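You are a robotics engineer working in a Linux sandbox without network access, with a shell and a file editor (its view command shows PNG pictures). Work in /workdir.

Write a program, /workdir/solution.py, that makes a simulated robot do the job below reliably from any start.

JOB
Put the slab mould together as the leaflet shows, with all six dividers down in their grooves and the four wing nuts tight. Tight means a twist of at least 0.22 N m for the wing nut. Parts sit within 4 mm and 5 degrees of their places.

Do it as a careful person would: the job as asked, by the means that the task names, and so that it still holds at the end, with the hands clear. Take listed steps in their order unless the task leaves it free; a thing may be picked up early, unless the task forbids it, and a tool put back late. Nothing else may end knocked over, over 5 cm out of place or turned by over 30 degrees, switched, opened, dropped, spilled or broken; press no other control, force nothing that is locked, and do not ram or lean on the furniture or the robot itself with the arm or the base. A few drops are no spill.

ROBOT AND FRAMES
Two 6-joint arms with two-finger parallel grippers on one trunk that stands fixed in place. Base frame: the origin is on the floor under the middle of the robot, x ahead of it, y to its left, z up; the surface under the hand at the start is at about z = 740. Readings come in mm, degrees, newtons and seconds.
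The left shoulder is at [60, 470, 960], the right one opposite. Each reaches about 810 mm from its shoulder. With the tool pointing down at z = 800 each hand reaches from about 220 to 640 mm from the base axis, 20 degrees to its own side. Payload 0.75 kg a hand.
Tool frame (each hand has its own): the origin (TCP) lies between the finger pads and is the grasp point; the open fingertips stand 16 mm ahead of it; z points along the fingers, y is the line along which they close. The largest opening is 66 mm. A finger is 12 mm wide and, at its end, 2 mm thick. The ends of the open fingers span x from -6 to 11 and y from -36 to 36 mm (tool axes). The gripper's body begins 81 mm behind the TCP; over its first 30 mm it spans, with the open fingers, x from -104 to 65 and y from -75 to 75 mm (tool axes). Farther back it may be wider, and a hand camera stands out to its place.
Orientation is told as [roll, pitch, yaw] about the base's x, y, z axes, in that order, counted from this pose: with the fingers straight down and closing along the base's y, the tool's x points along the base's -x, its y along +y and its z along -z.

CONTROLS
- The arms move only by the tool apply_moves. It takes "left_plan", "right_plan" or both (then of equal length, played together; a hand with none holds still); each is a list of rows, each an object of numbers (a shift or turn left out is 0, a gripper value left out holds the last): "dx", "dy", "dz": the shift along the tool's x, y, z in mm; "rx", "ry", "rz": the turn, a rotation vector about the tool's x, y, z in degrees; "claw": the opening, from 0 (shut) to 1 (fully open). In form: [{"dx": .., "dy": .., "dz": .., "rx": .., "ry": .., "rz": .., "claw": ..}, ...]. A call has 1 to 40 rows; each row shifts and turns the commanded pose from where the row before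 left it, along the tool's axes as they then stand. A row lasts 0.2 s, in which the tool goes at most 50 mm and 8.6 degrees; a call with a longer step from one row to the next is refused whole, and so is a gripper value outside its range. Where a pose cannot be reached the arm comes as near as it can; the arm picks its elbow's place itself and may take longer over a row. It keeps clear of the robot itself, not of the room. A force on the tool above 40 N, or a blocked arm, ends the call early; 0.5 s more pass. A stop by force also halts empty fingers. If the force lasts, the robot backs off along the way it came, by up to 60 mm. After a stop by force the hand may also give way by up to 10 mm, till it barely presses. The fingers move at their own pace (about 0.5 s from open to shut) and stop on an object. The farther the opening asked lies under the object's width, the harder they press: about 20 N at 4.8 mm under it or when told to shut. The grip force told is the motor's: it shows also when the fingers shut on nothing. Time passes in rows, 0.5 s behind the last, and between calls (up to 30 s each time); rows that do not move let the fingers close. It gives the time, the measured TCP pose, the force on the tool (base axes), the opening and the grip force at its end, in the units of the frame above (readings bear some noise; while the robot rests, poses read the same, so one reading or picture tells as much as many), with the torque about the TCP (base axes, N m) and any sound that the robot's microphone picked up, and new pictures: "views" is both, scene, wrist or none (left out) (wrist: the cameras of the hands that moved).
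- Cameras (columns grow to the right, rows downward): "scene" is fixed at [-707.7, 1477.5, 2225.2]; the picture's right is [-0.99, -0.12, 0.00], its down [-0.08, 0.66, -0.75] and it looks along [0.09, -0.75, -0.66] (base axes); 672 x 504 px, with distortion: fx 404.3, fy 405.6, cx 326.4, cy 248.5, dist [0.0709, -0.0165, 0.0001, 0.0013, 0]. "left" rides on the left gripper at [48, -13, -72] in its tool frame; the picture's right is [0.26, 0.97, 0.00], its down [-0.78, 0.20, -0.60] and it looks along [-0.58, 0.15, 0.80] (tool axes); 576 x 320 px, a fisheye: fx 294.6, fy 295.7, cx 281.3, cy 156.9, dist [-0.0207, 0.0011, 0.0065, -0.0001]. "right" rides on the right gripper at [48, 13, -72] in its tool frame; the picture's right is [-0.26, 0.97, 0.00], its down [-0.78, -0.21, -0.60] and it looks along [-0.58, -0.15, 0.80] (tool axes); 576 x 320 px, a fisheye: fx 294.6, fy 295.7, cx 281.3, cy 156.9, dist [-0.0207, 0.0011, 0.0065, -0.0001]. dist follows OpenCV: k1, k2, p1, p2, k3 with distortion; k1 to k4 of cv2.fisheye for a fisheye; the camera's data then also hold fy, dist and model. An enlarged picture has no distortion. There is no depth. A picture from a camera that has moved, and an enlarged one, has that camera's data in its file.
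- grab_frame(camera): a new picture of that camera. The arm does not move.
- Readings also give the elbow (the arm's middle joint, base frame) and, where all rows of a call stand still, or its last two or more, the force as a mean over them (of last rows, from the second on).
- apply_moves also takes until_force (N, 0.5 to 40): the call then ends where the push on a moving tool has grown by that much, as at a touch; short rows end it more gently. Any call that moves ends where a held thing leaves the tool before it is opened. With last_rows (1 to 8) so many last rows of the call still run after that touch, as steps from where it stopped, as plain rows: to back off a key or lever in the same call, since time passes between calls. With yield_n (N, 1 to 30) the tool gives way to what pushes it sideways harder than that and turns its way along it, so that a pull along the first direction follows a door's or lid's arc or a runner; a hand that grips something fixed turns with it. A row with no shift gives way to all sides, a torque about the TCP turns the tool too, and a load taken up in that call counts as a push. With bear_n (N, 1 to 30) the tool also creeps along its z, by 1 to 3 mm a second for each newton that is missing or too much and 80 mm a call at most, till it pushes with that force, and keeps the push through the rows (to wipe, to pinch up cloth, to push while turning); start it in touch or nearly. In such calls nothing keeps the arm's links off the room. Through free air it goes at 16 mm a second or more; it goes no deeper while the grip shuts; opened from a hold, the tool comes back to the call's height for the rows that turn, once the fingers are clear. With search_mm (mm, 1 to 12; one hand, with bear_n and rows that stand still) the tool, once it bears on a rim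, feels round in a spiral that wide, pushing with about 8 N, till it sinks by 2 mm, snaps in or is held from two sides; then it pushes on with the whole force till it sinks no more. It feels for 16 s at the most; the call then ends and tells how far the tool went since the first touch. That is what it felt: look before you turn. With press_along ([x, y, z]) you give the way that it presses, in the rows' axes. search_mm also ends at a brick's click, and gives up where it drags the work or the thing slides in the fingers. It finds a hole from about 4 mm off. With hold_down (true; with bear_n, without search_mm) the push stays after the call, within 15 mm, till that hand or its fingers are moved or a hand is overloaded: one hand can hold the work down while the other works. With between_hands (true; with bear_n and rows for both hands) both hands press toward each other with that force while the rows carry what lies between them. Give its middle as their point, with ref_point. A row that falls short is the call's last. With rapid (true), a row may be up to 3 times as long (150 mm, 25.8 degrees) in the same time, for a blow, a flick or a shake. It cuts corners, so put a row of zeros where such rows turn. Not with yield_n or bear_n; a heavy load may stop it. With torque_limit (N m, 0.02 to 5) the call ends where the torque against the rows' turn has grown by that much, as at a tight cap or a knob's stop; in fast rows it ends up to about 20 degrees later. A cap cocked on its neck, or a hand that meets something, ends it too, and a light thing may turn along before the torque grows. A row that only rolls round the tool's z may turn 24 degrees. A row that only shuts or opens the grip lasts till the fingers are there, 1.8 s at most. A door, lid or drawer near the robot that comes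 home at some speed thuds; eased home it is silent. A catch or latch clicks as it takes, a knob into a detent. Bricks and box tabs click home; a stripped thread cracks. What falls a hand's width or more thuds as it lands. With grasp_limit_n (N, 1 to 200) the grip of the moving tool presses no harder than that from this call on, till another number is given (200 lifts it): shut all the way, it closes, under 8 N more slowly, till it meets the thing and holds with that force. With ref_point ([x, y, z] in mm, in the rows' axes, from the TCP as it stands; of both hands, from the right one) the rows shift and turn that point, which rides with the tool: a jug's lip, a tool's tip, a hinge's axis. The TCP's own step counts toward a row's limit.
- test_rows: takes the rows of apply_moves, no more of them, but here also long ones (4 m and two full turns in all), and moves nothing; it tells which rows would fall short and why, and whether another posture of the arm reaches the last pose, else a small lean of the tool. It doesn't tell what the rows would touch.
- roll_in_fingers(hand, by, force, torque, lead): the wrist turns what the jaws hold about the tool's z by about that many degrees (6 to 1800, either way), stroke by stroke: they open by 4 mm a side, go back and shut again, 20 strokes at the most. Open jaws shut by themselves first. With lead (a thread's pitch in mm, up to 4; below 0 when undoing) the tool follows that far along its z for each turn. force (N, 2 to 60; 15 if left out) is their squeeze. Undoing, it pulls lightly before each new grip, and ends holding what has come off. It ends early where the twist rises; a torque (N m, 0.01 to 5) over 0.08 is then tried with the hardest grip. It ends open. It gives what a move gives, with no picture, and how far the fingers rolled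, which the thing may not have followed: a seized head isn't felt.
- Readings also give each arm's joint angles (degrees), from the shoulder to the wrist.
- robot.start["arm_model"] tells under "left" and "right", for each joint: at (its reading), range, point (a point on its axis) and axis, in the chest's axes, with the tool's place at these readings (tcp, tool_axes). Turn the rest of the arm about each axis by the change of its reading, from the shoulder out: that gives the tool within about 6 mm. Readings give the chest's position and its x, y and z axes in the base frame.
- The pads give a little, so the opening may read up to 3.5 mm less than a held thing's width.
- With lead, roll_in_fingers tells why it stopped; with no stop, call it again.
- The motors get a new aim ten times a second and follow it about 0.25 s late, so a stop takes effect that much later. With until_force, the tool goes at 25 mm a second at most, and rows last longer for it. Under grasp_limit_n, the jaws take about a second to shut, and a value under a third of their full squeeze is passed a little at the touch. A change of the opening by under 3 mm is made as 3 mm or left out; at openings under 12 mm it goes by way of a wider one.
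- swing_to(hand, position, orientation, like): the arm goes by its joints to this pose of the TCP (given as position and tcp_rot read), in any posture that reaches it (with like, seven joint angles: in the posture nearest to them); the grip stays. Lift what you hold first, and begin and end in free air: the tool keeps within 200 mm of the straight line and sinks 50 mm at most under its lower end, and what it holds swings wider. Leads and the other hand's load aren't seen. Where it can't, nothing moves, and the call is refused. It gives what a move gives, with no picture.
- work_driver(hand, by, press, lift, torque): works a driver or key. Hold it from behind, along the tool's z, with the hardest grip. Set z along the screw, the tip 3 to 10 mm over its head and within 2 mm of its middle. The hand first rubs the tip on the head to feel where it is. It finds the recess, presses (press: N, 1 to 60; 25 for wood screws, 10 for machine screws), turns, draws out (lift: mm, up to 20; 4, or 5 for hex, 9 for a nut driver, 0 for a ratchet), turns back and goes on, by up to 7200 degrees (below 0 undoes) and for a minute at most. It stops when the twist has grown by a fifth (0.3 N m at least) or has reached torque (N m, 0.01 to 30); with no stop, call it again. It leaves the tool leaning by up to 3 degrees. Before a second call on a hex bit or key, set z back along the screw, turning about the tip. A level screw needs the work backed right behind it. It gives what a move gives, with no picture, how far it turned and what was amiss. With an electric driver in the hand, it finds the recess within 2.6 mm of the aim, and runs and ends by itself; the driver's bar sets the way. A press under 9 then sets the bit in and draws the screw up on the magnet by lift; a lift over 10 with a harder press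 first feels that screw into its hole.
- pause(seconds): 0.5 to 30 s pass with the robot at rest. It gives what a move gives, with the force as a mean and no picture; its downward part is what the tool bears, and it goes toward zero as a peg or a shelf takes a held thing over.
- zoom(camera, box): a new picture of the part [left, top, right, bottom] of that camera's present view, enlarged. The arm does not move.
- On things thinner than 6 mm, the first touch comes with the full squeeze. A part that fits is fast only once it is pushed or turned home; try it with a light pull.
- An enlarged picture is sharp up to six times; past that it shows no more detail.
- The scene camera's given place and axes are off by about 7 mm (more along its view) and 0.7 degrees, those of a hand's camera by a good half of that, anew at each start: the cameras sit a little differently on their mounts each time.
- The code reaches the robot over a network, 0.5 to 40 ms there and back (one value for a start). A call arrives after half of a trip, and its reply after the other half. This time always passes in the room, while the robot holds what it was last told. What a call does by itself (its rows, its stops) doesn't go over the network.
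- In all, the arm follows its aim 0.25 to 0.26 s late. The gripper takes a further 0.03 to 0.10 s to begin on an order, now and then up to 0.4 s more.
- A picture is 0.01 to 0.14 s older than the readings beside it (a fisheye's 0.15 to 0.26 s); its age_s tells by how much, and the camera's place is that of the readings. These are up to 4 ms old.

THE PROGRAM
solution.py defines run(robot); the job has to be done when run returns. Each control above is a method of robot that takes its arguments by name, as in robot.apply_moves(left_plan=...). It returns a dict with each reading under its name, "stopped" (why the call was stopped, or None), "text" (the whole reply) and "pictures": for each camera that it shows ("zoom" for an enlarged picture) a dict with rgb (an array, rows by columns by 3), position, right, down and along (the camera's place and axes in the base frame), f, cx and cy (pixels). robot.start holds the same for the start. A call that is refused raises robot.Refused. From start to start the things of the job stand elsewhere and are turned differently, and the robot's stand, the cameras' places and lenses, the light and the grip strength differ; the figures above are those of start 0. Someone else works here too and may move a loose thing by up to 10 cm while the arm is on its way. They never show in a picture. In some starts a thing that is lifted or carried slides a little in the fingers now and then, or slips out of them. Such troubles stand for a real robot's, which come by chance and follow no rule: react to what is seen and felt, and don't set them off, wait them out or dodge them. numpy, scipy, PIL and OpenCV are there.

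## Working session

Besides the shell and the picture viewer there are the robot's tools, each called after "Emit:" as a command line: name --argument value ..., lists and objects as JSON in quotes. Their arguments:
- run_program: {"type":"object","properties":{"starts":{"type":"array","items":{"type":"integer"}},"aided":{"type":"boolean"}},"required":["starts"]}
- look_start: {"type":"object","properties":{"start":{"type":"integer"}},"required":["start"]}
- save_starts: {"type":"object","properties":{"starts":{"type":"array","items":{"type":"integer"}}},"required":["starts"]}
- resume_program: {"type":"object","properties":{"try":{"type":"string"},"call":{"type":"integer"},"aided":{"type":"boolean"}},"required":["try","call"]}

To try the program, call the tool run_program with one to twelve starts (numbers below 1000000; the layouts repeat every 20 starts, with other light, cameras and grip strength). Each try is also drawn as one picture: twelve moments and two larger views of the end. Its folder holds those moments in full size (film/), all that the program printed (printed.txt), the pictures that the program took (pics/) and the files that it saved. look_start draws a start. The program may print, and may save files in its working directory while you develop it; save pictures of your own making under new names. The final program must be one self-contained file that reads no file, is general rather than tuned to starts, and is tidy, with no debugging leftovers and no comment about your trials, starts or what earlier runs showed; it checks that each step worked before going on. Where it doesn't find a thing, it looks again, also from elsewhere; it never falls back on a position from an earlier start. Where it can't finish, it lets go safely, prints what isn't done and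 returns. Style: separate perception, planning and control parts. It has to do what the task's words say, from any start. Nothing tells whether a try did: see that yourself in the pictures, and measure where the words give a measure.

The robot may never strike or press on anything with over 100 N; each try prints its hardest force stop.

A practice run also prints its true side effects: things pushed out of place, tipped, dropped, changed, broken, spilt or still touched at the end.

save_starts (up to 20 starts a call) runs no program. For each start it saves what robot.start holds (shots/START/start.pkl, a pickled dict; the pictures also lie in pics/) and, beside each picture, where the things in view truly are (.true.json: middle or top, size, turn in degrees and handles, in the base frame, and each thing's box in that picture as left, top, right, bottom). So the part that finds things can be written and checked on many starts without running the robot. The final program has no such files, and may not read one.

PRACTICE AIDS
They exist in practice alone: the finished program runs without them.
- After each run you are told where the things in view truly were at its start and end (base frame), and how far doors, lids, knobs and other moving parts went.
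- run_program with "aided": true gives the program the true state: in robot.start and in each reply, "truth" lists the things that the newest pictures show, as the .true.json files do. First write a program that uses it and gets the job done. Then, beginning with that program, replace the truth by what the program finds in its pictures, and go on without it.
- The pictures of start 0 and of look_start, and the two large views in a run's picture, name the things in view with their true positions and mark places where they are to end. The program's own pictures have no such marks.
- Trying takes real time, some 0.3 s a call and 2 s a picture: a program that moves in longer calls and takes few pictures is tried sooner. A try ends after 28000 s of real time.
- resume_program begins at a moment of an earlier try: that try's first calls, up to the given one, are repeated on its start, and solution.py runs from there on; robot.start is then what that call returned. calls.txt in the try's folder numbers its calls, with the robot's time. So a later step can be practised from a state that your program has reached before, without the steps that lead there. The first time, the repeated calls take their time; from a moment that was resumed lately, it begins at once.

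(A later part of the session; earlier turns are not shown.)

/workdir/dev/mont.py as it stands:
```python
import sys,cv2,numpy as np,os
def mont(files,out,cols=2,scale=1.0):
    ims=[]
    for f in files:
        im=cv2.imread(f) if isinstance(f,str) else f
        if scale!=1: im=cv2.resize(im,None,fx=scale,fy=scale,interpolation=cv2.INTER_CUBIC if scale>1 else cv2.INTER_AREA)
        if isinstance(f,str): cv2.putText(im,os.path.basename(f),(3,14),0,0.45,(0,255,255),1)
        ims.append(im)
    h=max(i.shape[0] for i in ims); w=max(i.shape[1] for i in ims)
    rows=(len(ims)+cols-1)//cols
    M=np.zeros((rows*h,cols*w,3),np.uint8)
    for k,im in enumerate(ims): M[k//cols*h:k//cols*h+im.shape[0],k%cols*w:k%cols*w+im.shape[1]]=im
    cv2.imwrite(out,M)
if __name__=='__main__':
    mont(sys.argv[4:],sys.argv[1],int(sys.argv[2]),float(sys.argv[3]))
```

Emit:
run_program --starts '[310,311,312,313,314,315,316,317,318,319,320,321]'

```text
start 310: the program ran to its end; ended at 1488 s after 951 calls; force stops 0; side effects: none; picture: runs/036_start310/film.png
truly, at the start (base frame, mm): slab mould base middle [503.0, 84.0, 780.0], turned -92.0 degrees; mould side middle [432.0, 447.0, 775.0], turned 6.0 degrees; mould end middle [496.0, 358.0, 775.0], turned 6.0 degrees; long divider middle [501.0, -139.0, 775.0], turned -6.0 degrees; mould side middle [437.0, 398.0, 775.0], turned 6.0 degrees; mould end middle [501.0, 314.0, 775.0], turned 6.0 degrees; long divider middle [497.0, -179.0, 775.0], turned -6.0 degrees; short divider middle [493.0, -219.0, 775.0], turned -6.0 degrees; short divider middle [489.0, -259.0, 775.0], turned -6.0 degrees; short divider middle [485.0, -299.0, 775.0], turned -6.0 degrees; short divider middle [481.0, -338.0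, 775.0], turned -6.0 degrees; wing nut middle [374.0, 347.0, 762.0], turned 6.0 degrees; wing nut middle [375.0, 288.0, 758.0], turned 125.0 degrees; wing nut middle [317.0, 341.0, 762.0], turned 6.0 degrees; wing nut middle [322.0, 294.0, 762.0], turned 6.0 degrees; divider holder middle [491.0, -239.0, 752.0], turned -96.0 degrees
truly, at the end (base frame, mm): slab mould base middle [362.0, 67.0, 780.0], turned -90.0 degrees; mould side middle [457.0, 67.0, 783.0], turned 90.0 degrees; mould end middle [361.0, 186.0, 783.0], turned -180.0 degrees; long divider middle [392.0, 67.0, 783.0], turned 91.0 degrees; mould side middle [266.0, 66.0, 783.0], turned -90.0 degrees; mould end middle [363.0, -52.0, 783.0], turned 0.0 degrees; long divider middle [334.0, 67.0, 783.0], turned 91.0 degrees; short divider middle [363.0, -2.0, 783.0], turned -180.0 degrees; short divider middle [363.0, 44.0, 783.0], turned 0.0 degrees; short divider middle [362.0, 90.0, 783.0], turned -180.0 degrees; short divider middle [362.0, 136.0, 783.0], turned -180.0 degrees; wing nut middle [266.0, 205.0, 820.0], turned 73.0 degrees; wing nut middle [458.0, -72.0, 820.0], turned 155.0 degrees; wing nut middle [456.0, 206.0, 820.0], turned 88.0 degrees; wing nut middle [268.0, -73.0, 820.0], turned 7.0 degrees; wall holder middle [439.0, 377.0, 752.0], turned -84.0 degrees
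The mould is together and its nuts are tight.

start 311: the program ran to its end; ended at 1646 s after 1019 calls; force stops 0; side effects: none; picture: runs/036_start311/film.png
truly, at the start (base frame, mm): slab mould base middle [476.0, 212.0, 780.0], turned -88.0 degrees; mould side middle [460.0, 590.0, 775.0], turned 0.0 degrees; mould end middle [515.0, 494.0, 775.0], turned 0.0 degrees; long divider middle [462.0, 5.0, 775.0], turned 1.0 degrees; mould side middle [460.0, 540.0, 775.0], turned 0.0 degrees; mould end middle [515.0, 450.0, 775.0], turned 0.0 degrees; long divider middle [463.0, -35.0, 775.0], turned 1.0 degrees; short divider middle [463.0, -75.0, 775.0], turned 1.0 degrees; short divider middle [464.0, -115.0, 775.0], turned 1.0 degrees; short divider middle [465.0, -155.0, 775.0], turned 1.0 degrees; short divider middle [465.0, -195.0, 775.0], turned 1.0 degrees; wing nut middle [392.0, 496.0, 762.0], turned 0.0 degrees; wing nut middle [392.0, 449.0, 762.0], turned 0.0 degrees; wing nut middle [308.0, 474.0, 758.0], turned 88.0 degrees; wing nut middle [342.0, 415.0, 749.0], turned 148.0 degrees; divider holder middle [464.0, -95.0, 752.0], turned -89.0 degrees
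truly, at the end (base frame, mm): slab mould base middle [364.0, 234.0, 780.0], turned -90.0 degrees; mould side middle [269.0, 234.0, 783.0], turned -90.0 degrees; mould end middle [365.0, 354.0, 783.0], turned -180.0 degrees; long divider middle [394.0, 235.0, 783.0], turned 90.0 degrees; mould side middle [459.0, 235.0, 783.0], turned 90.0 degrees; mould end middle [365.0, 115.0, 783.0], turned 0.0 degrees; long divider middle [336.0, 235.0, 783.0], turned 90.0 degrees; short divider middle [365.0, 166.0, 783.0], turned -180.0 degrees; short divider middle [365.0, 211.0, 783.0], turned -180.0 degrees; short divider middle [365.0, 257.0, 783.0], turned -180.0 degrees; short divider middle [366.0, 304.0, 783.0], turned -180.0 degrees; wing nut middle [459.0, 373.0, 820.0], turned 96.0 degrees; wing nut middle [459.0, 95.0, 820.0], turned 84.0 degrees; wing nut middle [269.0, 95.0, 820.0], turned 63.0 degrees; wing nut middle [269.0, 373.0, 820.0], turned -75.0 degrees; wall holder middle [460.0, 520.0, 752.0], turned -90.0 degrees
The mould is together and its nuts are tight.

start 312: the program ran to its end; ended at 1627 s after 1042 calls; force stops 0; side effects: none; picture: runs/036_start312/film.png
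truly, at the start (base frame, mm): slab mould base middle [489.0, 130.0, 780.0], turned -85.0 degrees; mould side middle [467.0, 490.0, 775.0], turned -4.0 degrees; mould end middle [515.0, 390.0, 775.0], turned -4.0 degrees; long divider middle [480.0, -90.0, 775.0], turned 3.0 degrees; mould side middle [463.0, 440.0, 775.0], turned -4.0 degrees; mould end middle [512.0, 346.0, 775.0], turned -4.0 degrees; long divider middle [482.0, -130.0, 775.0], turned 3.0 degrees; short divider middle [484.0, -170.0, 775.0], turned 3.0 degrees; short divider middle [486.0, -210.0, 775.0], turned 3.0 degrees; short divider middle [488.0, -250.0, 775.0], turned 3.0 degrees; short divider middle [490.0, -290.0, 775.0], turned 3.0 degrees; wing nut middle [392.0, 401.0, 762.0], turned -4.0 degrees; wing nut middle [337.0, 397.0, 758.0], turned 176.0 degrees; wing nut middle [463.0, 524.0, 751.0], turned -3.0 degrees; wing nut middle [312.0, 326.0, 749.0], turned 149.0 degrees; divider holder middle [485.0, -190.0, 752.0], turned -87.0 degrees
truly, at the end (base frame, mm): slab mould base middle [353.0, 100.0, 780.0], turned -92.0 degrees; mould side middle [448.0, 96.0, 783.0], turned 88.0 degrees; mould end middle [360.0, 219.0, 783.0], turned 177.0 degrees; long divider middle [383.0, 99.0, 783.0], turned 87.0 degrees; mould side middle [258.0, 105.0, 783.0], turned -92.0 degrees; mould end middle [348.0, -19.0, 783.0], turned -3.0 degrees; long divider middle [325.0, 102.0, 783.0], turned 87.0 degrees; short divider middle [350.0, 31.0, 783.0], turned 177.0 degrees; short divider middle [353.0, 77.0, 783.0], turned -3.0 degrees; short divider middle [355.0, 123.0, 783.0], turned 177.0 degrees; short divider middle [358.0, 169.0, 783.0], turned 177.0 degrees; wing nut middle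 [264.0, 243.0, 820.0], turned 76.0 degrees; wing nut middle [442.0, -43.0, 820.0], turned 172.0 degrees; wing nut middle [454.0, 235.0, 820.0], turned -89.0 degrees; wing nut middle [252.0, -34.0, 820.0], turned 57.0 degrees; wall holder middle [460.0, 415.0, 752.0], turned -93.0 degrees
wing nut 3: the nut #2 is not where it was
wing nut 3: the nut #2 is not where it was
The mould is together and its nuts are tight.

start 313: the program ran to its end; ended at 1399 s after 919 calls; force stops 0; side effects: none; picture: runs/036_start313/film.png
truly, at the start (base frame, mm): slab mould base middle [506.0, 34.0, 780.0], turned -86.0 degrees; mould side middle [463.0, 418.0, 775.0], turned -7.0 degrees; mould end middle [506.0, 316.0, 775.0], turned -7.0 degrees; long divider middle [439.0, -192.0, 775.0], turned -11.0 degrees; mould side middle [457.0, 368.0, 775.0], turned -7.0 degrees; mould end middle [501.0, 272.0, 775.0], turned -7.0 degrees; long divider middle [431.0, -231.0, 775.0], turned -11.0 degrees; short divider middle [424.0, -271.0, 775.0], turned -11.0 degrees; short divider middle [416.0, -310.0, 775.0], turned -11.0 degrees; short divider middle [409.0, -349.0, 775.0], turned -11.0 degrees; short divider middle [402.0, -389.0, 775.0], turned -11.0 degrees; wing nut middle [384.0, 333.0, 762.0], turned -7.0 degrees; wing nut middle [379.0, 286.0, 762.0], turned -7.0 degrees; wing nut middle [328.0, 340.0, 762.0], turned -7.0 degrees; wing nut middle [280.0, 267.0, 749.0], turned 54.0 degrees; divider holder middle [420.0, -290.0, 752.0], turned -101.0 degrees
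truly, at the end (base frame, mm): slab mould base middle [365.0, 42.0, 780.0], turned -90.0 degrees; mould side middle [269.0, 42.0, 783.0], turned -90.0 degrees; mould end middle [366.0, 161.0, 783.0], turned 180.0 degrees; long divider middle [395.0, 42.0, 783.0], turned -90.0 degrees; mould side middle [460.0, 42.0, 783.0], turned 90.0 degrees; mould end middle [365.0, -76.0, 783.0], turned 0.0 degrees; long divider middle [337.0, 43.0, 783.0], turned -90.0 degrees; short divider middle [365.0, -26.0, 783.0], turned 180.0 degrees; short divider middle [366.0, 20.0, 783.0], turned 180.0 degrees; short divider middle [366.0, 66.0, 783.0], turned 180.0 degrees; short divider middle [366.0, 111.0, 783.0], turned 180.0 degrees; wing nut middle [460.0, -97.0, 820.0], turned -8.0 degrees; wing nut middle [270.0, -97.0, 820.0], turned 4.0 degrees; wing nut middle [460.0, 181.0, 820.0], turned 81.0 degrees; wing nut middle [270.0, 181.0, 820.0], turned -110.0 degrees; wall holder middle [457.0, 349.0, 752.0], turned -97.0 degrees
The mould is together and its nuts are tight.

start 314: the program ran to its end; ended at 1601 s after 1029 calls; force stops 0; side effects: none; picture: runs/036_start314/film.png
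truly, at the start (base frame, mm): slab mould base middle [476.0, 55.0, 780.0], turned -87.0 degrees; mould side middle [441.0, 452.0, 775.0], turned -4.0 degrees; mould end middle [489.0, 353.0, 775.0], turned -4.0 degrees; long divider middle [455.0, -145.0, 775.0], turned 0.0 degrees; mould side middle [437.0, 402.0, 775.0], turned -4.0 degrees; mould end middle [486.0, 309.0, 775.0], turned -4.0 degrees; long divider middle [455.0, -185.0, 775.0], turned 0.0 degrees; short divider middle [455.0, -225.0, 775.0], turned 0.0 degrees; short divider middle [455.0, -265.0, 775.0], turned 0.0 degrees; short divider middle [455.0, -305.0, 775.0], turned 0.0 degrees; short divider middle [455.0, -345.0, 775.0], turned 0.0 degrees; wing nut middle [366.0, 363.0, 762.0], turned -4.0 degrees; wing nut middle [363.0, 316.0, 762.0], turned -4.0 degrees; wing nut middle [460.0, 256.0, 748.0], turned 9.0 degrees; wing nut middle [314.0, 308.0, 758.0], turned -60.0 degrees; wall holder middle [436.0, 383.0, 752.0], turned -94.0 degrees
truly, at the end (base frame, mm): slab mould base middle [365.0, 59.0, 780.0], turned -91.0 degrees; mould side middle [269.0, 61.0, 783.0], turned -91.0 degrees; mould end middle [368.0, 178.0, 783.0], turned 178.0 degrees; long divider middle [394.0, 58.0, 783.0], turned 89.0 degrees; mould side middle [460.0, 56.0, 783.0], turned 89.0 degrees; mould end middle [362.0, -61.0, 783.0], turned -1.0 degrees; long divider middle [336.0, 59.0, 783.0], turned -91.0 degrees; short divider middle [364.0, -10.0, 783.0], turned 179.0 degrees; short divider middle [364.0, 36.0, 783.0], turned -1.0 degrees; short divider middle [366.0, 82.0, 783.0], turned 179.0 degrees; short divider middle [367.0, 128.0, 783.0], turned 179.0 degrees; wing nut middle [457.0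, -82.0, 820.0], turned -8.0 degrees; wing nut middle [272.0, 199.0, 820.0], turned 75.0 degrees; wing nut middle [462.0, 196.0, 820.0], turned -88.0 degrees; wing nut middle [268.0, -79.0, 820.0], turned -165.0 degrees; wall holder middle [436.0, 382.0, 752.0], turned -94.0 degrees
The mould is together and its nuts are tight.

start 315: the program ran to its end; ended at 1555 s after 1096 calls; force stops 0; side effects: none; picture: runs/036_start315/film.png
truly, at the start (base frame, mm): slab mould base middle [524.0, 61.0, 780.0], turned 91.0 degrees; mould side middle [516.0, 464.0, 775.0], turned -7.0 degrees; mould end middle [559.0, 362.0, 775.0], turned -7.0 degrees; long divider middle [488.0, -148.0, 775.0], turned -6.0 degrees; mould side middle [510.0, 414.0, 775.0], turned -7.0 degrees; mould end middle [553.0, 318.0, 775.0], turned -7.0 degrees; long divider middle [484.0, -188.0, 775.0], turned -6.0 degrees; short divider middle [480.0, -228.0, 775.0], turned -6.0 degrees; short divider middle [476.0, -267.0, 775.0], turned -6.0 degrees; short divider middle [472.0, -307.0, 775.0], turned -6.0 degrees; short divider middle [468.0, -347.0, 775.0], turned -6.0 degrees; wing nut middle [437.0, 379.0, 762.0], turned -7.0 degrees; wing nut middle [431.0, 332.0, 762.0], turned -7.0 degrees; wing nut middle [380.0, 386.0, 762.0], turned -7.0 degrees; wing nut middle [375.0, 339.0, 762.0], turned -7.0 degrees; divider holder middle [478.0, -248.0, 752.0], turned -96.0 degrees
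truly, at the end (base frame, mm): slab mould base middle [454.0, 53.0, 780.0], turned 72.0 degrees; mould side middle [545.0, 24.0, 783.0], turned 72.0 degrees; mould end middle [493.0, 166.0, 783.0], turned 162.0 degrees; long divider middle [483.0, 44.0, 783.0], turned 72.0 degrees; mould side middle [365.0, 83.0, 783.0], turned -108.0 degrees; mould end middle [417.0, -60.0, 783.0], turned -18.0 degrees; long divider middle [428.0, 62.0, 783.0], turned 72.0 degrees; short divider middle [434.0, -13.0, 783.0], turned 162.0 degrees; short divider middle [448.0, 31.0, 783.0], turned 162.0 degrees; short divider middle [463.0, 74.0, 783.0], turned 162.0 degrees; short divider middle [478.0, 118.0, 783.0], turned 162.0 degrees; wing nut middle [407.0, 215.0, 820.0], turned 65.0 degrees; wing nut middle [630.0, -111.0, 748.0], turned 59.0 degrees; wing nut middle [321.0, -50.0, 820.0], turned 4.0 degrees; wing nut middle [410.0, 372.0, 762.0], turned -16.0 degrees; wall holder middle [508.0, 400.0, 752.0], turned -97.0 degrees
wing nut 1: the nut #0 does not show on its stud
wing nut 1: the nut #0 does not show on its stud
wing nut 1: the nut #0 does not show on its stud
wing nut 1: the nut #0 does not show on its stud
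wing nut 1: the nut #0 does not show on its stud
wing nut 1: the nut #0 does not show on its stud
wing nut 1: the nut #0 does not show on its stud
wing nut 1: the nut #0 does not show on its stud
wing nut 2: the base is not where it was
wing nut 4: a place is out of the left hand's reach
wing nut 4: a place is out of the left hand's reach
wing nut 4: a place is out of the left hand's reach
wing nut 4: a place is out of the left hand's reach
wing nut 4: a place is out of the left hand's reach
wing nut 4: a place is out of the left hand's reach
wing nut 4: a place is out of the left hand's reach
wing nut 4: a place is out of the left hand's reach
Not done: wing nut 1, wing nut 4

start 316: the program ran to its end; ended at 1571 s after 1013 calls; force stops 0; side effects: none; picture: runs/036_start316/film.png
truly, at the start (base frame, mm): slab mould base middle [473.0, 64.0, 780.0], turned 88.0 degrees; mould side middle [449.0, 466.0, 775.0], turned 3.0 degrees; mould end middle [509.0, 373.0, 775.0], turned 3.0 degrees; long divider middle [424.0, -153.0, 775.0], turned 7.0 degrees; mould side middle [452.0, 416.0, 775.0], turned 3.0 degrees; mould end middle [512.0, 329.0, 775.0], turned 3.0 degrees; long divider middle [429.0, -193.0, 775.0], turned 7.0 degrees; short divider middle [433.0, -232.0, 775.0], turned 7.0 degrees; short divider middle [438.0, -272.0, 775.0], turned 7.0 degrees; short divider middle [443.0, -312.0, 775.0], turned 7.0 degrees; short divider middle [447.0, -351.0, 775.0], turned 7.0 degrees; wing nut middle [386.0, 368.0, 762.0], turned 3.0 degrees; wing nut middle [358.0, 303.0, 758.0], turned -56.0 degrees; wing nut middle [329.0, 365.0, 762.0], turned 3.0 degrees; wing nut middle [301.0, 319.0, 758.0], turned -92.0 degrees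; divider holder middle [436.0, -252.0, 752.0], turned -83.0 degrees
truly, at the end (base frame, mm): slab mould base middle [376.0, 60.0, 780.0], turned 90.0 degrees; mould side middle [472.0, 61.0, 783.0], turned 90.0 degrees; mould end middle [378.0, 179.0, 783.0], turned 180.0 degrees; long divider middle [407.0, 61.0, 783.0], turned -90.0 degrees; mould side middle [282.0, 61.0, 783.0], turned -90.0 degrees; mould end middle [377.0, -59.0, 783.0], turned 0.0 degrees; long divider middle [349.0, 61.0, 783.0], turned 90.0 degrees; short divider middle [378.0, -8.0, 783.0], turned -180.0 degrees; short divider middle [378.0, 38.0, 783.0], turned 0.0 degrees; short divider middle [378.0, 84.0, 783.0], turned 180.0 degrees; short divider middle [378.0, 130.0, 783.0], turned 0.0 degrees; wing nut middle [282.0, 199.0, 820.0], turned 59.0 degrees; wing nut middle [471.0, -79.0, 820.0], turned 178.0 degrees; wing nut middle [281.0, -79.0, 820.0], turned 0.0 degrees; wing nut middle [472.0, 199.0, 820.0], turned -89.0 degrees; wall holder middle [454.0, 395.0, 752.0], turned -87.0 degrees
long 1: the long #1 has slipped out of the hand
The mould is together and its nuts are tight.

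start 317: the program ran to its end; ended at 1491 s after 987 calls; force stops 0; side effects: none; picture: runs/036_start317/film.png
truly, at the start (base frame, mm): slab mould base middle [483.0, 61.0, 780.0], turned -96.0 degrees; mould side middle [451.0, 464.0, 775.0], turned 4.0 degrees; mould end middle [513.0, 372.0, 775.0], turned 4.0 degrees; long divider middle [455.0, -145.0, 775.0], turned 0.0 degrees; mould side middle [455.0, 414.0, 775.0], turned 4.0 degrees; mould end middle [516.0, 328.0, 775.0], turned 4.0 degrees; long divider middle [455.0, -185.0, 775.0], turned 0.0 degrees; short divider middle [455.0, -225.0, 775.0], turned 0.0 degrees; short divider middle [455.0, -265.0, 775.0], turned 0.0 degrees; short divider middle [455.0, -305.0, 775.0], turned 0.0 degrees; short divider middle [455.0, -345.0, 775.0], turned 0.0 degrees; wing nut middle [390.0, 365.0, 762.0], turned 4.0 degrees; wing nut middle [393.0, 319.0, 762.0], turned 4.0 degrees; wing nut middle [333.0, 362.0, 762.0], turned 4.0 degrees; wing nut middle [312.0, 303.0, 758.0], turned 51.0 degrees; divider holder middle [455.0, -245.0, 752.0], turned -90.0 degrees
truly, at the end (base frame, mm): slab mould base middle [368.0, 59.0, 780.0], turned -89.0 degrees; mould side middle [463.0, 60.0, 783.0], turned 90.0 degrees; mould end middle [368.0, 179.0, 783.0], turned -179.0 degrees; long divider middle [339.0, 59.0, 783.0], turned -90.0 degrees; mould side middle [272.0, 58.0, 783.0], turned -90.0 degrees; mould end middle [368.0, -60.0, 783.0], turned 1.0 degrees; long divider middle [397.0, 59.0, 783.0], turned -90.0 degrees; short divider middle [369.0, -9.0, 783.0], turned -179.0 degrees; short divider middle [368.0, 37.0, 783.0], turned 1.0 degrees; short divider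 middle [368.0, 82.0, 783.0], turned -179.0 degrees; short divider middle [369.0, 128.0, 783.0], turned -179.0 degrees; wing nut middle [271.0, 197.0, 820.0], turned 72.0 degrees; wing nut middle [464.0, -79.0, 820.0], turned -13.0 degrees; wing nut middle [274.0, -81.0, 820.0], turned 10.0 degrees; wing nut middle [461.0, 199.0, 820.0], turned -105.0 degrees; wall holder middle [456.0, 394.0, 752.0], turned -86.0 degrees
The mould is together and its nuts are tight.

start 318: the program ran to its end; ended at 1625 s after 1069 calls; force stops 0; side effects: none; picture: runs/036_start318/film.png
truly, at the start (base frame, mm): slab mould base middle [552.0, 31.0, 780.0], turned -94.0 degrees; mould side middle [482.0, 407.0, 775.0], turned 10.0 degrees; mould end middle [553.0, 323.0, 775.0], turned 10.0 degrees; long divider middle [519.0, -187.0, 775.0], turned 2.0 degrees; mould side middle [491.0, 358.0, 775.0], turned 10.0 degrees; mould end middle [561.0, 280.0, 775.0], turned 10.0 degrees; long divider middle [521.0, -227.0, 775.0], turned 2.0 degrees; short divider middle [522.0, -267.0, 775.0], turned 2.0 degrees; short divider middle [523.0, -307.0, 775.0], turned 2.0 degrees; short divider middle [525.0, -347.0, 775.0], turned 2.0 degrees; short divider middle [526.0, -387.0, 775.0], turned 2.0 degrees; wing nut middle [432.0, 303.0, 762.0], turned 10.0 degrees; wing nut middle [440.0, 256.0, 762.0], turned 10.0 degrees; wing nut middle [376.0, 292.0, 762.0], turned 10.0 degrees; wing nut middle [365.0, 228.0, 758.0], turned -125.0 degrees; divider holder middle [523.0, -287.0, 752.0], turned -88.0 degrees
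truly, at the end (base frame, mm): slab mould base middle [409.0, 10.0, 780.0], turned -87.0 degrees; mould side middle [505.0, 14.0, 783.0], turned 93.0 degrees; mould end middle [404.0, 128.0, 783.0], turned -177.0 degrees; long divider middle [439.0, 11.0, 783.0], turned 93.0 degrees; mould side middle [314.0, 3.0, 783.0], turned -87.0 degrees; mould end middle [417.0, -110.0, 783.0], turned 3.0 degrees; long divider middle [382.0, 7.0, 783.0], turned -87.0 degrees; short divider middle [414.0, -60.0, 783.0], turned -177.0 degrees; short divider middle [411.0, -13.0, 783.0], turned -177.0 degrees; short divider middle [409.0, 31.0, 783.0], turned 3.0 degrees; short divider middle [406.0, 77.0, 783.0], turned -177.0 degrees; wing nut middle [512.0, -124.0, 820.0], turned -12.0 degrees; wing nut middle [306.0, 143.0, 820.0], turned 84.0 degrees; wing nut middle [496.0, 154.0, 820.0], turned 92.0 degrees; wing nut middle [322.0, -135.0, 820.0], turned 178.0 degrees; wall holder middle [496.0, 337.0, 752.0], turned -79.0 degrees
end -: the end #0 is not where it was
The mould is together and its nuts are tight.

start 319: the program ran to its end; ended at 1498 s after 940 calls; force stops 0; side effects: none; picture: runs/036_start319/film.png
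truly, at the start (base frame, mm): slab mould base middle [494.0, 18.0, 780.0], turned -97.0 degrees; mould side middle [448.0, 421.0, 775.0], turned 0.0 degrees; mould end middle [502.0, 325.0, 775.0], turned 0.0 degrees; long divider middle [486.0, -204.0, 775.0], turned -2.0 degrees; mould side middle [447.0, 371.0, 775.0], turned 0.0 degrees; mould end middle [502.0, 281.0, 775.0], turned 0.0 degrees; long divider middle [484.0, -244.0, 775.0], turned -2.0 degrees; short divider middle [482.0, -283.0, 775.0], turned -2.0 degrees; short divider middle [481.0, -323.0, 775.0], turned -2.0 degrees; short divider middle [479.0, -363.0, 775.0], turned -2.0 degrees; short divider middle [477.0, -403.0, 775.0], turned -2.0 degrees; wing nut middle [379.0, 327.0, 762.0], turned 0.0 degrees; wing nut middle [379.0, 280.0, 762.0], turned 0.0 degrees; wing nut middle [322.0, 327.0, 762.0], turned 0.0 degrees; wing nut middle [322.0, 280.0, 762.0], turned 0.0 degrees; wall holder middle [447.0, 351.0, 752.0], turned -90.0 degrees
truly, at the end (base frame, mm): slab mould base middle [368.0, 29.0, 780.0], turned -88.0 degrees; mould side middle [464.0, 32.0, 783.0], turned 92.0 degrees; mould end middle [364.0, 149.0, 783.0], turned -178.0 degrees; long divider middle [398.0, 30.0, 783.0], turned -88.0 degrees; mould side middle [272.0, 26.0, 783.0], turned -88.0 degrees; mould end middle [372.0, -90.0, 783.0], turned 2.0 degrees; long divider middle [340.0, 28.0, 783.0], turned -88.0 degrees; short divider middle [371.0, -39.0, 783.0], turned -178.0 degrees; short divider middle [369.0, 6.0, 783.0], turned -178.0 degrees; short divider middle [367.0, 52.0, 783.0], turned 2.0 degrees; short divider middle [366.0, 98.0, 783.0], turned -178.0 degrees; wing nut middle [269.0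, 164.0, 820.0], turned 70.0 degrees; wing nut middle [467.0, -107.0, 820.0], turned 2.0 degrees; wing nut middle [458.0, 170.0, 820.0], turned 61.0 degrees; wing nut middle [277.0, -113.0, 820.0], turned 4.0 degrees; wall holder middle [447.0, 351.0, 752.0], turned -90.0 degrees
end -: the end #0 is not where it was
The mould is together and its nuts are tight.

start 320: the program ran to its end; ended at 1470 s after 946 calls; force stops 0; side effects: none; picture: runs/036_start320/film.png
truly, at the start (base frame, mm): slab mould base middle [455.0, 31.0, 780.0], turned -86.0 degrees; mould side middle [412.0, 411.0, 775.0], turned 3.0 degrees; mould end middle [471.0, 318.0, 775.0], turned 3.0 degrees; long divider middle [379.0, -191.0, 775.0], turned 5.0 degrees; mould side middle [414.0, 361.0, 775.0], turned 3.0 degrees; mould end middle [474.0, 274.0, 775.0], turned 3.0 degrees; long divider middle [382.0, -230.0, 775.0], turned 5.0 degrees; short divider middle [385.0, -270.0, 775.0], turned 5.0 degrees; short divider middle [389.0, -310.0, 775.0], turned 5.0 degrees; short divider middle [392.0, -350.0, 775.0], turned 5.0 degrees; short divider middle [396.0, -390.0, 775.0], turned 5.0 degrees; wing nut middle [348.0, 314.0, 762.0], turned 3.0 degrees; wing nut middle [351.0, 267.0, 762.0], turned 3.0 degrees; wing nut middle [292.0, 311.0, 762.0], turned 3.0 degrees; wing nut middle [273.0, 242.0, 758.0], turned -9.0 degrees; divider holder middle [387.0, -290.0, 752.0], turned -85.0 degrees
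truly, at the end (base frame, mm): slab mould base middle [361.0, 28.0, 780.0], turned -90.0 degrees; mould side middle [457.0, 28.0, 783.0], turned 90.0 degrees; mould end middle [362.0, 148.0, 783.0], turned 180.0 degrees; long divider middle [391.0, 29.0, 783.0], turned -90.0 degrees; mould side middle [266.0, 29.0, 783.0], turned -90.0 degrees; mould end middle [362.0, -90.0, 783.0], turned 0.0 degrees; long divider middle [333.0, 29.0, 783.0], turned -90.0 degrees; short divider middle [362.0, -40.0, 783.0], turned 180.0 degrees; short divider middle [362.0, 6.0, 783.0], turned 180.0 degrees; short divider middle [362.0, 52.0, 783.0], turned 0.0 degrees; short divider middle [362.0, 97.0, 783.0], turned 180.0 degrees; wing nut middle [266.0, 167.0, 820.0], turned 66.0 degrees; wing nut middle [456.0, -110.0, 820.0], turned -8.0 degrees; wing nut middle [266.0, -111.0, 820.0], turned 4.0 degrees; wing nut middle [456.0, 168.0, 820.0], turned -92.0 degrees; wall holder middle [415.0, 340.0, 752.0], turned -87.0 degrees
The mould is together and its nuts are tight.

start 321: the program ran to its end; ended at 1748 s after 1097 calls; force stops 0; side effects: none; picture: runs/036_start321/film.png
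truly, at the start (base frame, mm): slab mould base middle [544.0, 28.0, 780.0], turned 9.0 degrees; mould side middle [556.0, 453.0, 775.0], turned 1.0 degrees; mould end middle [613.0, 359.0, 775.0], turned 1.0 degrees; long divider middle [526.0, -152.0, 775.0], turned 4.0 degrees; mould side middle [557.0, 403.0, 775.0], turned 1.0 degrees; mould end middle [614.0, 315.0, 775.0], turned 1.0 degrees; long divider middle [528.0, -192.0, 775.0], turned 4.0 degrees; short divider middle [531.0, -232.0, 775.0], turned 4.0 degrees; short divider middle [534.0, -272.0, 775.0], turned 4.0 degrees; short divider middle [537.0, -312.0, 775.0], turned 4.0 degrees; short divider middle [540.0, -352.0, 775.0], turned 4.0 degrees; wing nut middle [433.0, 356.0, 762.0], turned 1.0 degrees; wing nut middle [422.0, 277.0, 750.0], turned -118.0 degrees; divider holder middle [533.0, -252.0, 752.0], turned -86.0 degrees; wall holder middle [557.0, 383.0, 752.0], turned -89.0 degrees
truly, at the end (base frame, mm): slab mould base middle [415.0, 44.0, 780.0], turned 90.0 degrees; mould side middle [320.0, 42.0, 783.0], turned -89.0 degrees; mould end middle [416.0, 163.0, 783.0], turned -179.0 degrees; long divider middle [445.0, 44.0, 783.0], turned 90.0 degrees; mould side middle [510.0, 45.0, 783.0], turned 90.0 degrees; mould end middle [416.0, -75.0, 783.0], turned 1.0 degrees; long divider middle [387.0, 43.0, 783.0], turned 90.0 degrees; short divider middle [416.0, -26.0, 783.0], turned -179.0 degrees; short divider middle [416.0, 20.0, 783.0], turned 1.0 degrees; short divider middle [416.0, 66.0, 783.0], turned -179.0 degrees; short divider middle [416.0, 112.0, 783.0], turned -179.0 degrees; wing nut middle [319.0, 182.0, 820.0], turned 80.0 degrees; wing nut middle [511.0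, -95.0, 820.0], turned -26.0 degrees; wing nut middle [321.0, -96.0, 820.0], turned -3.0 degrees; wing nut middle [509.0, 183.0, 820.0], turned -88.0 degrees; wall holder middle [557.0, 386.0, 752.0], turned -89.0 degrees
placing the base: the right hand can't reach far enough
placing the base: the base is not where it was
The mould is together and its nuts are tight.
```

```bash
cd /workdir; ls runs/036_start315 | head; cat runs/036_start315/printed.txt | head -30; ls runs/036_start315/pics | wc -l; ls runs/036_start315/pics | sed -n 1,12p; sed -n 1,5p runs/036_start315/calls.txt
```

```text
calls.txt
film
film.png
pics
printed.txt
solution.py
wing nut 1: the nut #0 does not show on its stud
wing nut 1: the nut #0 does not show on its stud
wing nut 1: the nut #0 does not show on its stud
wing nut 1: the nut #0 does not show on its stud
wing nut 1: the nut #0 does not show on its stud
wing nut 1: the nut #0 does not show on its stud
wing nut 1: the nut #0 does not show on its stud
wing nut 1: the nut #0 does not show on its stud
wing nut 2: the base is not where it was
wing nut 4: a place is out of the left hand's reach
wing nut 4: a place is out of the left hand's reach
wing nut 4: a place is out of the left hand's reach
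wing nut 4: a place is out of the left hand's reach
wing nut 4: a place is out of the left hand's reach
wing nut 4: a place is out of the left hand's reach
wing nut 4: a place is out of the left hand's reach
wing nut 4: a place is out of the left hand's reach
Not done: wing nut 1, wing nut 4
722
000_left.json
000_left.png
000_right.json
000_right.png
000_scene.json
000_scene.png
005_left.json
005_left.png
006_right.json
006_right.png
008_left.json
008_left.png
1 0.8 s swing_to
2 1.5 s swing_to
3 5.3 s apply_moves
4 5.3 s grab_frame
5 5.8 s grab_frame
```

View /workdir/runs/036_start315/film.png

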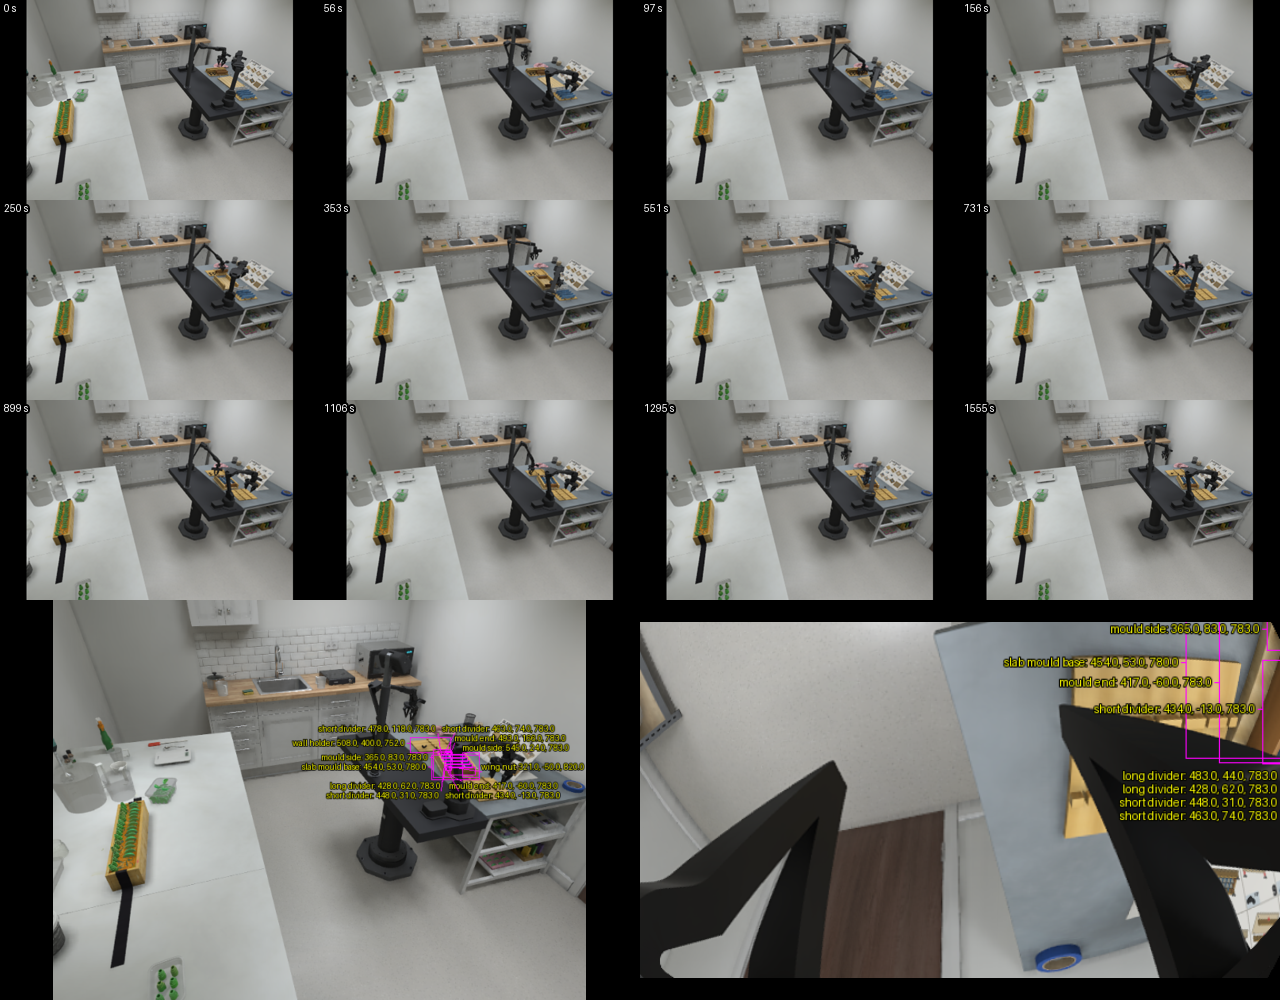

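```bash
cd /workdir/runs/036_start315; ls pics | grep png | sed 's/.png//' | tr '\n' ' ' | fold -w 200; echo; awk '$4=="grab_frame"||$4=="zoom"{printf "%s:%s:%s ",$1,$2,substr($4,1,1)}' calls.txt | fold -w 200 | sed -n 10,22p; cat pics/005_left.json | head -c 600
```

```text
000_left 000_right 000_scene 005_left 006_right 008_left 011_right 013_left 016_left 019_left 023_right 025_right 028_right 032_left 034_left 036_left 040_right 044_left 048_right 052_left 053_zoom 05
5_zoom 056_zoom 057_zoom 061_left 062_right 083_left 084_right 086_left 092_left 096_left 098_right 1000_zoom 1004_zoom 1011_zoom 1012_zoom 1015_left 1016_zoom 101_left 1025_zoom 1027_left 1028_zoom 1
02_zoom 1034_zoom 1039_zoom 1040_zoom 1043_left 1044_zoom 104_left 1050_zoom 1052_left 1053_zoom 1059_zoom 105_zoom 1066_zoom 1067_zoom 1070_left 1071_zoom 1076_zoom 1078_left 1079_zoom 1083_zoom 1090
_zoom 1091_zoom 1094_left 1095_zoom 1101_zoom 1103_left 1104_zoom 1108_zoom 1115_zoom 1116_zoom 1119_left 111_left 1120_zoom 1128_zoom 112_zoom 1130_left 1131_zoom 1135_zoom 1140_zoom 1141_zoom 1144_l
eft 1145_zoom 1150_zoom 1154_left 1156_right 1157_zoom 1158_zoom 118_left 119_zoom 124_left 125_zoom 128_left 133_left 139_left 141_right 143_left 144_zoom 147_left 148_zoom 153_left 154_zoom 158_left
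 159_zoom 162_left 163_zoom 167_left 168_zoom 173_left 174_zoom 180_left 181_zoom 186_left 187_zoom 190_left 197_left 202_left 205_right 207_left 208_zoom 210_left 211_zoom 217_left 218_zoom 221_left 
222_zoom 227_left 228_zoom 233_left 234_zoom 239_left 240_zoom 243_left 247_left 251_left 253_right 256_left 257_zoom 259_left 260_zoom 264_left 265_zoom 269_left 270_zoom 276_left 277_zoom 279_right 
282_right 285_right 288_left 291_right 292_zoom 294_right 295_zoom 299_right 300_zoom 304_right 305_zoom 310_right 311_zoom 315_right 318_right 321_right 324_right 325_zoom 328_right 329_zoom 331_righ
t 332_zoom 336_right 337_zoom 342_right 343_zoom 346_right 351_right 354_right 356_left 358_right 359_zoom 361_right 362_zoom 368_right 369_zoom 373_right 374_zoom 379_right 380_zoom 383_right 388_rig
ht 395_right 397_right 398_zoom 400_right 401_zoom 407_right 408_zoom 412_right 413_zoom 418_right 419_zoom 421_right 425_right 428_right 433_left 434_right 436_left 437_right 441_left 447_right 451_l
eft 452_zoom 454_left 455_zoom 458_left 459_zoom 461_left 462_zoom 464_left 465_zoom 469_left 470_zoom 476_left 477_zoom 479_right 483_right 488_right 494_left 495_right 497_left 498_right 503_left 51
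1_right 515_left 516_zoom 518_left 519_zoom 522_left 523_zoom 527_left 528_zoom 533_left 534_zoom 536_left 537_zoom 541_zoom 548_zoom 549_zoom 552_left 553_zoom 562_zoom 565_right 566_zoom 572_zoom 57
7_zoom 579_right 580_zoom 582_right 583_zoom 591_right 592_zoom 596_right 597_zoom 601_right 602_zoom 604_right 605_zoom 607_right 608_zoom 610_right 611_zoom 613_right 614_zoom 616_right 617_zoom 619
_right 620_zoom 623_left 624_zoom 630_zoom 638_zoom 639_zoom 641_left 642_zoom 644_left 645_zoom 653_left 654_zoom 658_left 659_zoom 668_left 669_zoom 675_left 676_zoom 684_left 685_zoom 704_left 705_
zoom 724_left 728_left 731_left 732_zoom 736_left 737_zoom 740_left 741_zoom 756_left 757_zoom 763_left 764_zoom 783_left 784_zoom 791_left 792_zoom 805_left 806_zoom 808_left 809_zoom 815_zoom 820_zo
om 821_zoom 823_left 824_zoom 833_zoom 837_right 838_zoom 844_zoom 847_zoom 849_right 850_zoom 852_right 853_zoom 864_right 865_zoom 869_right 870_zoom 894_right 895_zoom 906_right 907_zoom 917_right 
918_zoom 942_right 943_zoom 945_left 946_zoom 950_zoom 957_zoom 958_zoom 962_left 963_zoom 969_zoom 971_left 972_zoom 977_zoom 983_zoom 984_zoom 987_left 988_zoom 997_zoom 999_left 
.2:g 406:589.5:g 407:589.5:z 409:592.6:g 410:592.6:z 413:599.0:g 414:599.0:z 416:605.6:g 417:605.6:z 419:612.2:g 420:612.2:z 424:618.3:g 425:618.3:z 430:624.7:g 431:624.7:z 433:631.4:g 437:635.3:g 442
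:640.8:g 447:662.6:g 448:662.6:g 450:665.7:g 451:665.8:g 456:670.6:g 464:685.8:g 467:696.1:g 468:696.1:z 470:698.4:g 471:698.4:z 474:704.9:g 475:704.9:z 479:712.0:g 480:712.0:z 485:718.8:g 486:718.8:z
 488:726.5:g 489:726.6:z 493:730.4:z 499:736.8:z 500:737.0:z 503:744.9:g 504:745.2:z 513:756.5:z 516:766.1:g 517:766.4:z 522:770.9:z 527:776.6:z 529:781.4:g 530:781.8:z 532:783.6:g 533:783.9:z 541:796
.1:g 542:796.3:z 546:806.7:g 547:807.0:z 550:814.6:g 551:814.8:z 553:817.5:g 554:817.7:z 556:820.4:g 557:820.6:z 559:823.2:g 560:823.5:z 562:826.3:g 563:826.5:z 565:829.0:g 566:829.2:z 568:831.9:g 569
:832.0:z 572:840.8:g 573:840.9:z 579:846.2:z 586:853.5:z 587:853.7:z 589:858.6:g 590:858.8:z 592:860.7:g 593:860.8:z 601:880.2:g 602:880.4:z 606:891.1:g 607:891.4:z 615:904.3:g 616:904.6:z 622:914.8:g
 623:915.1:z 631:927.0:g 632:927.4:z 650:951.7:g 651:952.0:z 670:985.9:g 674:993.7:g 676:997.6:g 677:997.9:z 681:1001.8:g 682:1002.1:z 685:1006.3:g 686:1006.6:z 701:1025.3:g 702:1025.5:z 708:1036.2:g 
709:1036.4:z 727:1063.5:g 728:1063.8:z 735:1076.3:g 736:1076.5:z 749:1096.8:g 750:1097.0:z 752:1102.6:g 753:1102.7:z 758:1107.2:z 763:1112.7:z 764:1112.9:z 766:1117.5:g 767:1117.8:z 776:1129.5:z 780:1
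140.1:g 781:1140.4:z 787:1145.9:z 790:1149.6:z 792:1155.2:g 793:1155.4:z 795:1157.3:g 796:1157.4:z 806:1176.2:g 807:1176.4:z 811:1186.5:g 812:1186.8:z 835:1230.4:g 836:1230.7:z 847:1252.5:g 848:1252.8
:z 858:1272.1:g 859:1272.4:z 882:1312.1:g 883:1312.4:z 885:1315.5:g 886:1315.7:z 890:1319.2:z 897:1326.6:z 898:1326.7:z 902:1333.4:g 903:1333.5:z 909:1341.6:z 911:1344.4:g 912:1344.5:z 917:1349.1:z 92
3:1355.5:z 924:1355.7:z 927:1360.9:g 928:1361.0:z 936:1371.0:z 938:1373.8:g 939:1373.9:z 943:1377.6:z 950:1384.9:z 951:1385.1:z 954:1390.1:g 955:1390.2:z 964:1400.7:z 966:1403.5:g 967:1403.6:z 973:140
8.9:z 978:1414.5:z 979:1414.7:z 982:1419.9:g 983:1420.0:z 989:1428.2:z 991:1430.9:g 992:1431.1:z 997:1435.7:z 1004:1443.0:z 1005:1443.2:z 1008:1448.4:g 1009:1448.5:z 1014:1456.0:z 1016:1458.7:g 1017:1
458.8:z 1021:1462.5:z 1028:1469.8:z 1029:1470.0:z 1032:1475.2:g 1033:1475.3:z 1039:1483.5:z 1041:1486.6:g 1042:1486.7:z 1046:1490.9:z 1053:1498.2:z 1054:1498.4:z 1057:1503.6:g 1058:1503.8:z 1065:1513.
5:z 1067:1516.2:g 1068:1516.3:z 1072:1520.0:z 1077:1525.5:z 1078:1525.7:z 1081:1530.9:g 1082:1531.0:z 1087:1538.7:z 1091:1547.6:g 1093:1551.2:g 1094:1551.4:z 1095:1551.5:z {"position": [241.3, 457.1, 1053.5], "right": [-0.2579, 0.9661, 0.0041], "down": [0.7791, 0.2054, 0.5923], "along": [0.5713, 0.1559, -0.8058], "f": 294.6, "cx": 281.3, "cy": 156.9, "fy": 295.7, "dist": [-0.0207, 0.0011, 0.0065, -0.0001], "model": "fisheye", "age_s": 0.204}
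```

```bash
cd /workdir; P=runs/036_start315/pics; python3 dev/mont.py /tmp/m1.jpg 4 0.8 $P/579_right.png $P/580_zoom.png $P/582_right.png $P/583_zoom.png $P/591_right.png $P/592_zoom.png $P/596_right.png $P/597_zoom.png $P/601_right.png $P/602_zoom.png $P/604_right.png $P/605_zoom.png; python3 dev/mont.py /tmp/m2.jpg 4 0.8 $P/619_right.png $P/623_left.png $P/641_left.png $P/644_left.png $P/653_left.png $P/658_left.png $P/668_left.png $P/675_left.png $P/684_left.png $P/704_left.png $P/724_left.png $P/728_left.png $P/731_left.png $P/736_left.png $P/740_left.png $P/756_left.png; sed -n 528,572p runs/036_start315/calls.txt | tr '\n' ';'
```

```text
528 781.4 s apply_moves;529 781.4 s grab_frame;530 781.8 s zoom;531 783.6 s apply_moves;532 783.6 s grab_frame;533 783.9 s zoom;534 784.9 s apply_moves;535 785.8 s apply_moves;536 786.8 s apply_moves;537 787.7 s apply_moves;538 791.0 s apply_moves;539 794.4 s apply_moves;540 796.1 s apply_moves;541 796.1 s grab_frame;542 796.3 s zoom;543 804.7 s apply_moves;544 805.4 s apply_moves;545 806.7 s apply_moves;546 806.7 s grab_frame;547 807.0 s zoom;548 810.8 s apply_moves;549 814.5 s apply_moves;550 814.6 s grab_frame;551 814.8 s zoom;552 817.5 s apply_moves;553 817.5 s grab_frame;554 817.7 s zoom;555 820.4 s apply_moves;556 820.4 s grab_frame;557 820.6 s zoom;558 823.2 s apply_moves;559 823.2 s grab_frame;560 823.5 s zoom;561 826.3 s apply_moves;562 826.3 s grab_frame;563 826.5 s zoom;564 829.0 s apply_moves;565 829.0 s grab_frame;566 829.2 s zoom;567 831.8 s apply_moves;568 831.9 s grab_frame;569 832.0 s zoom;570 837.7 s apply_moves;571 840.7 s apply_moves;572 840.8 s grab_frame;
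```

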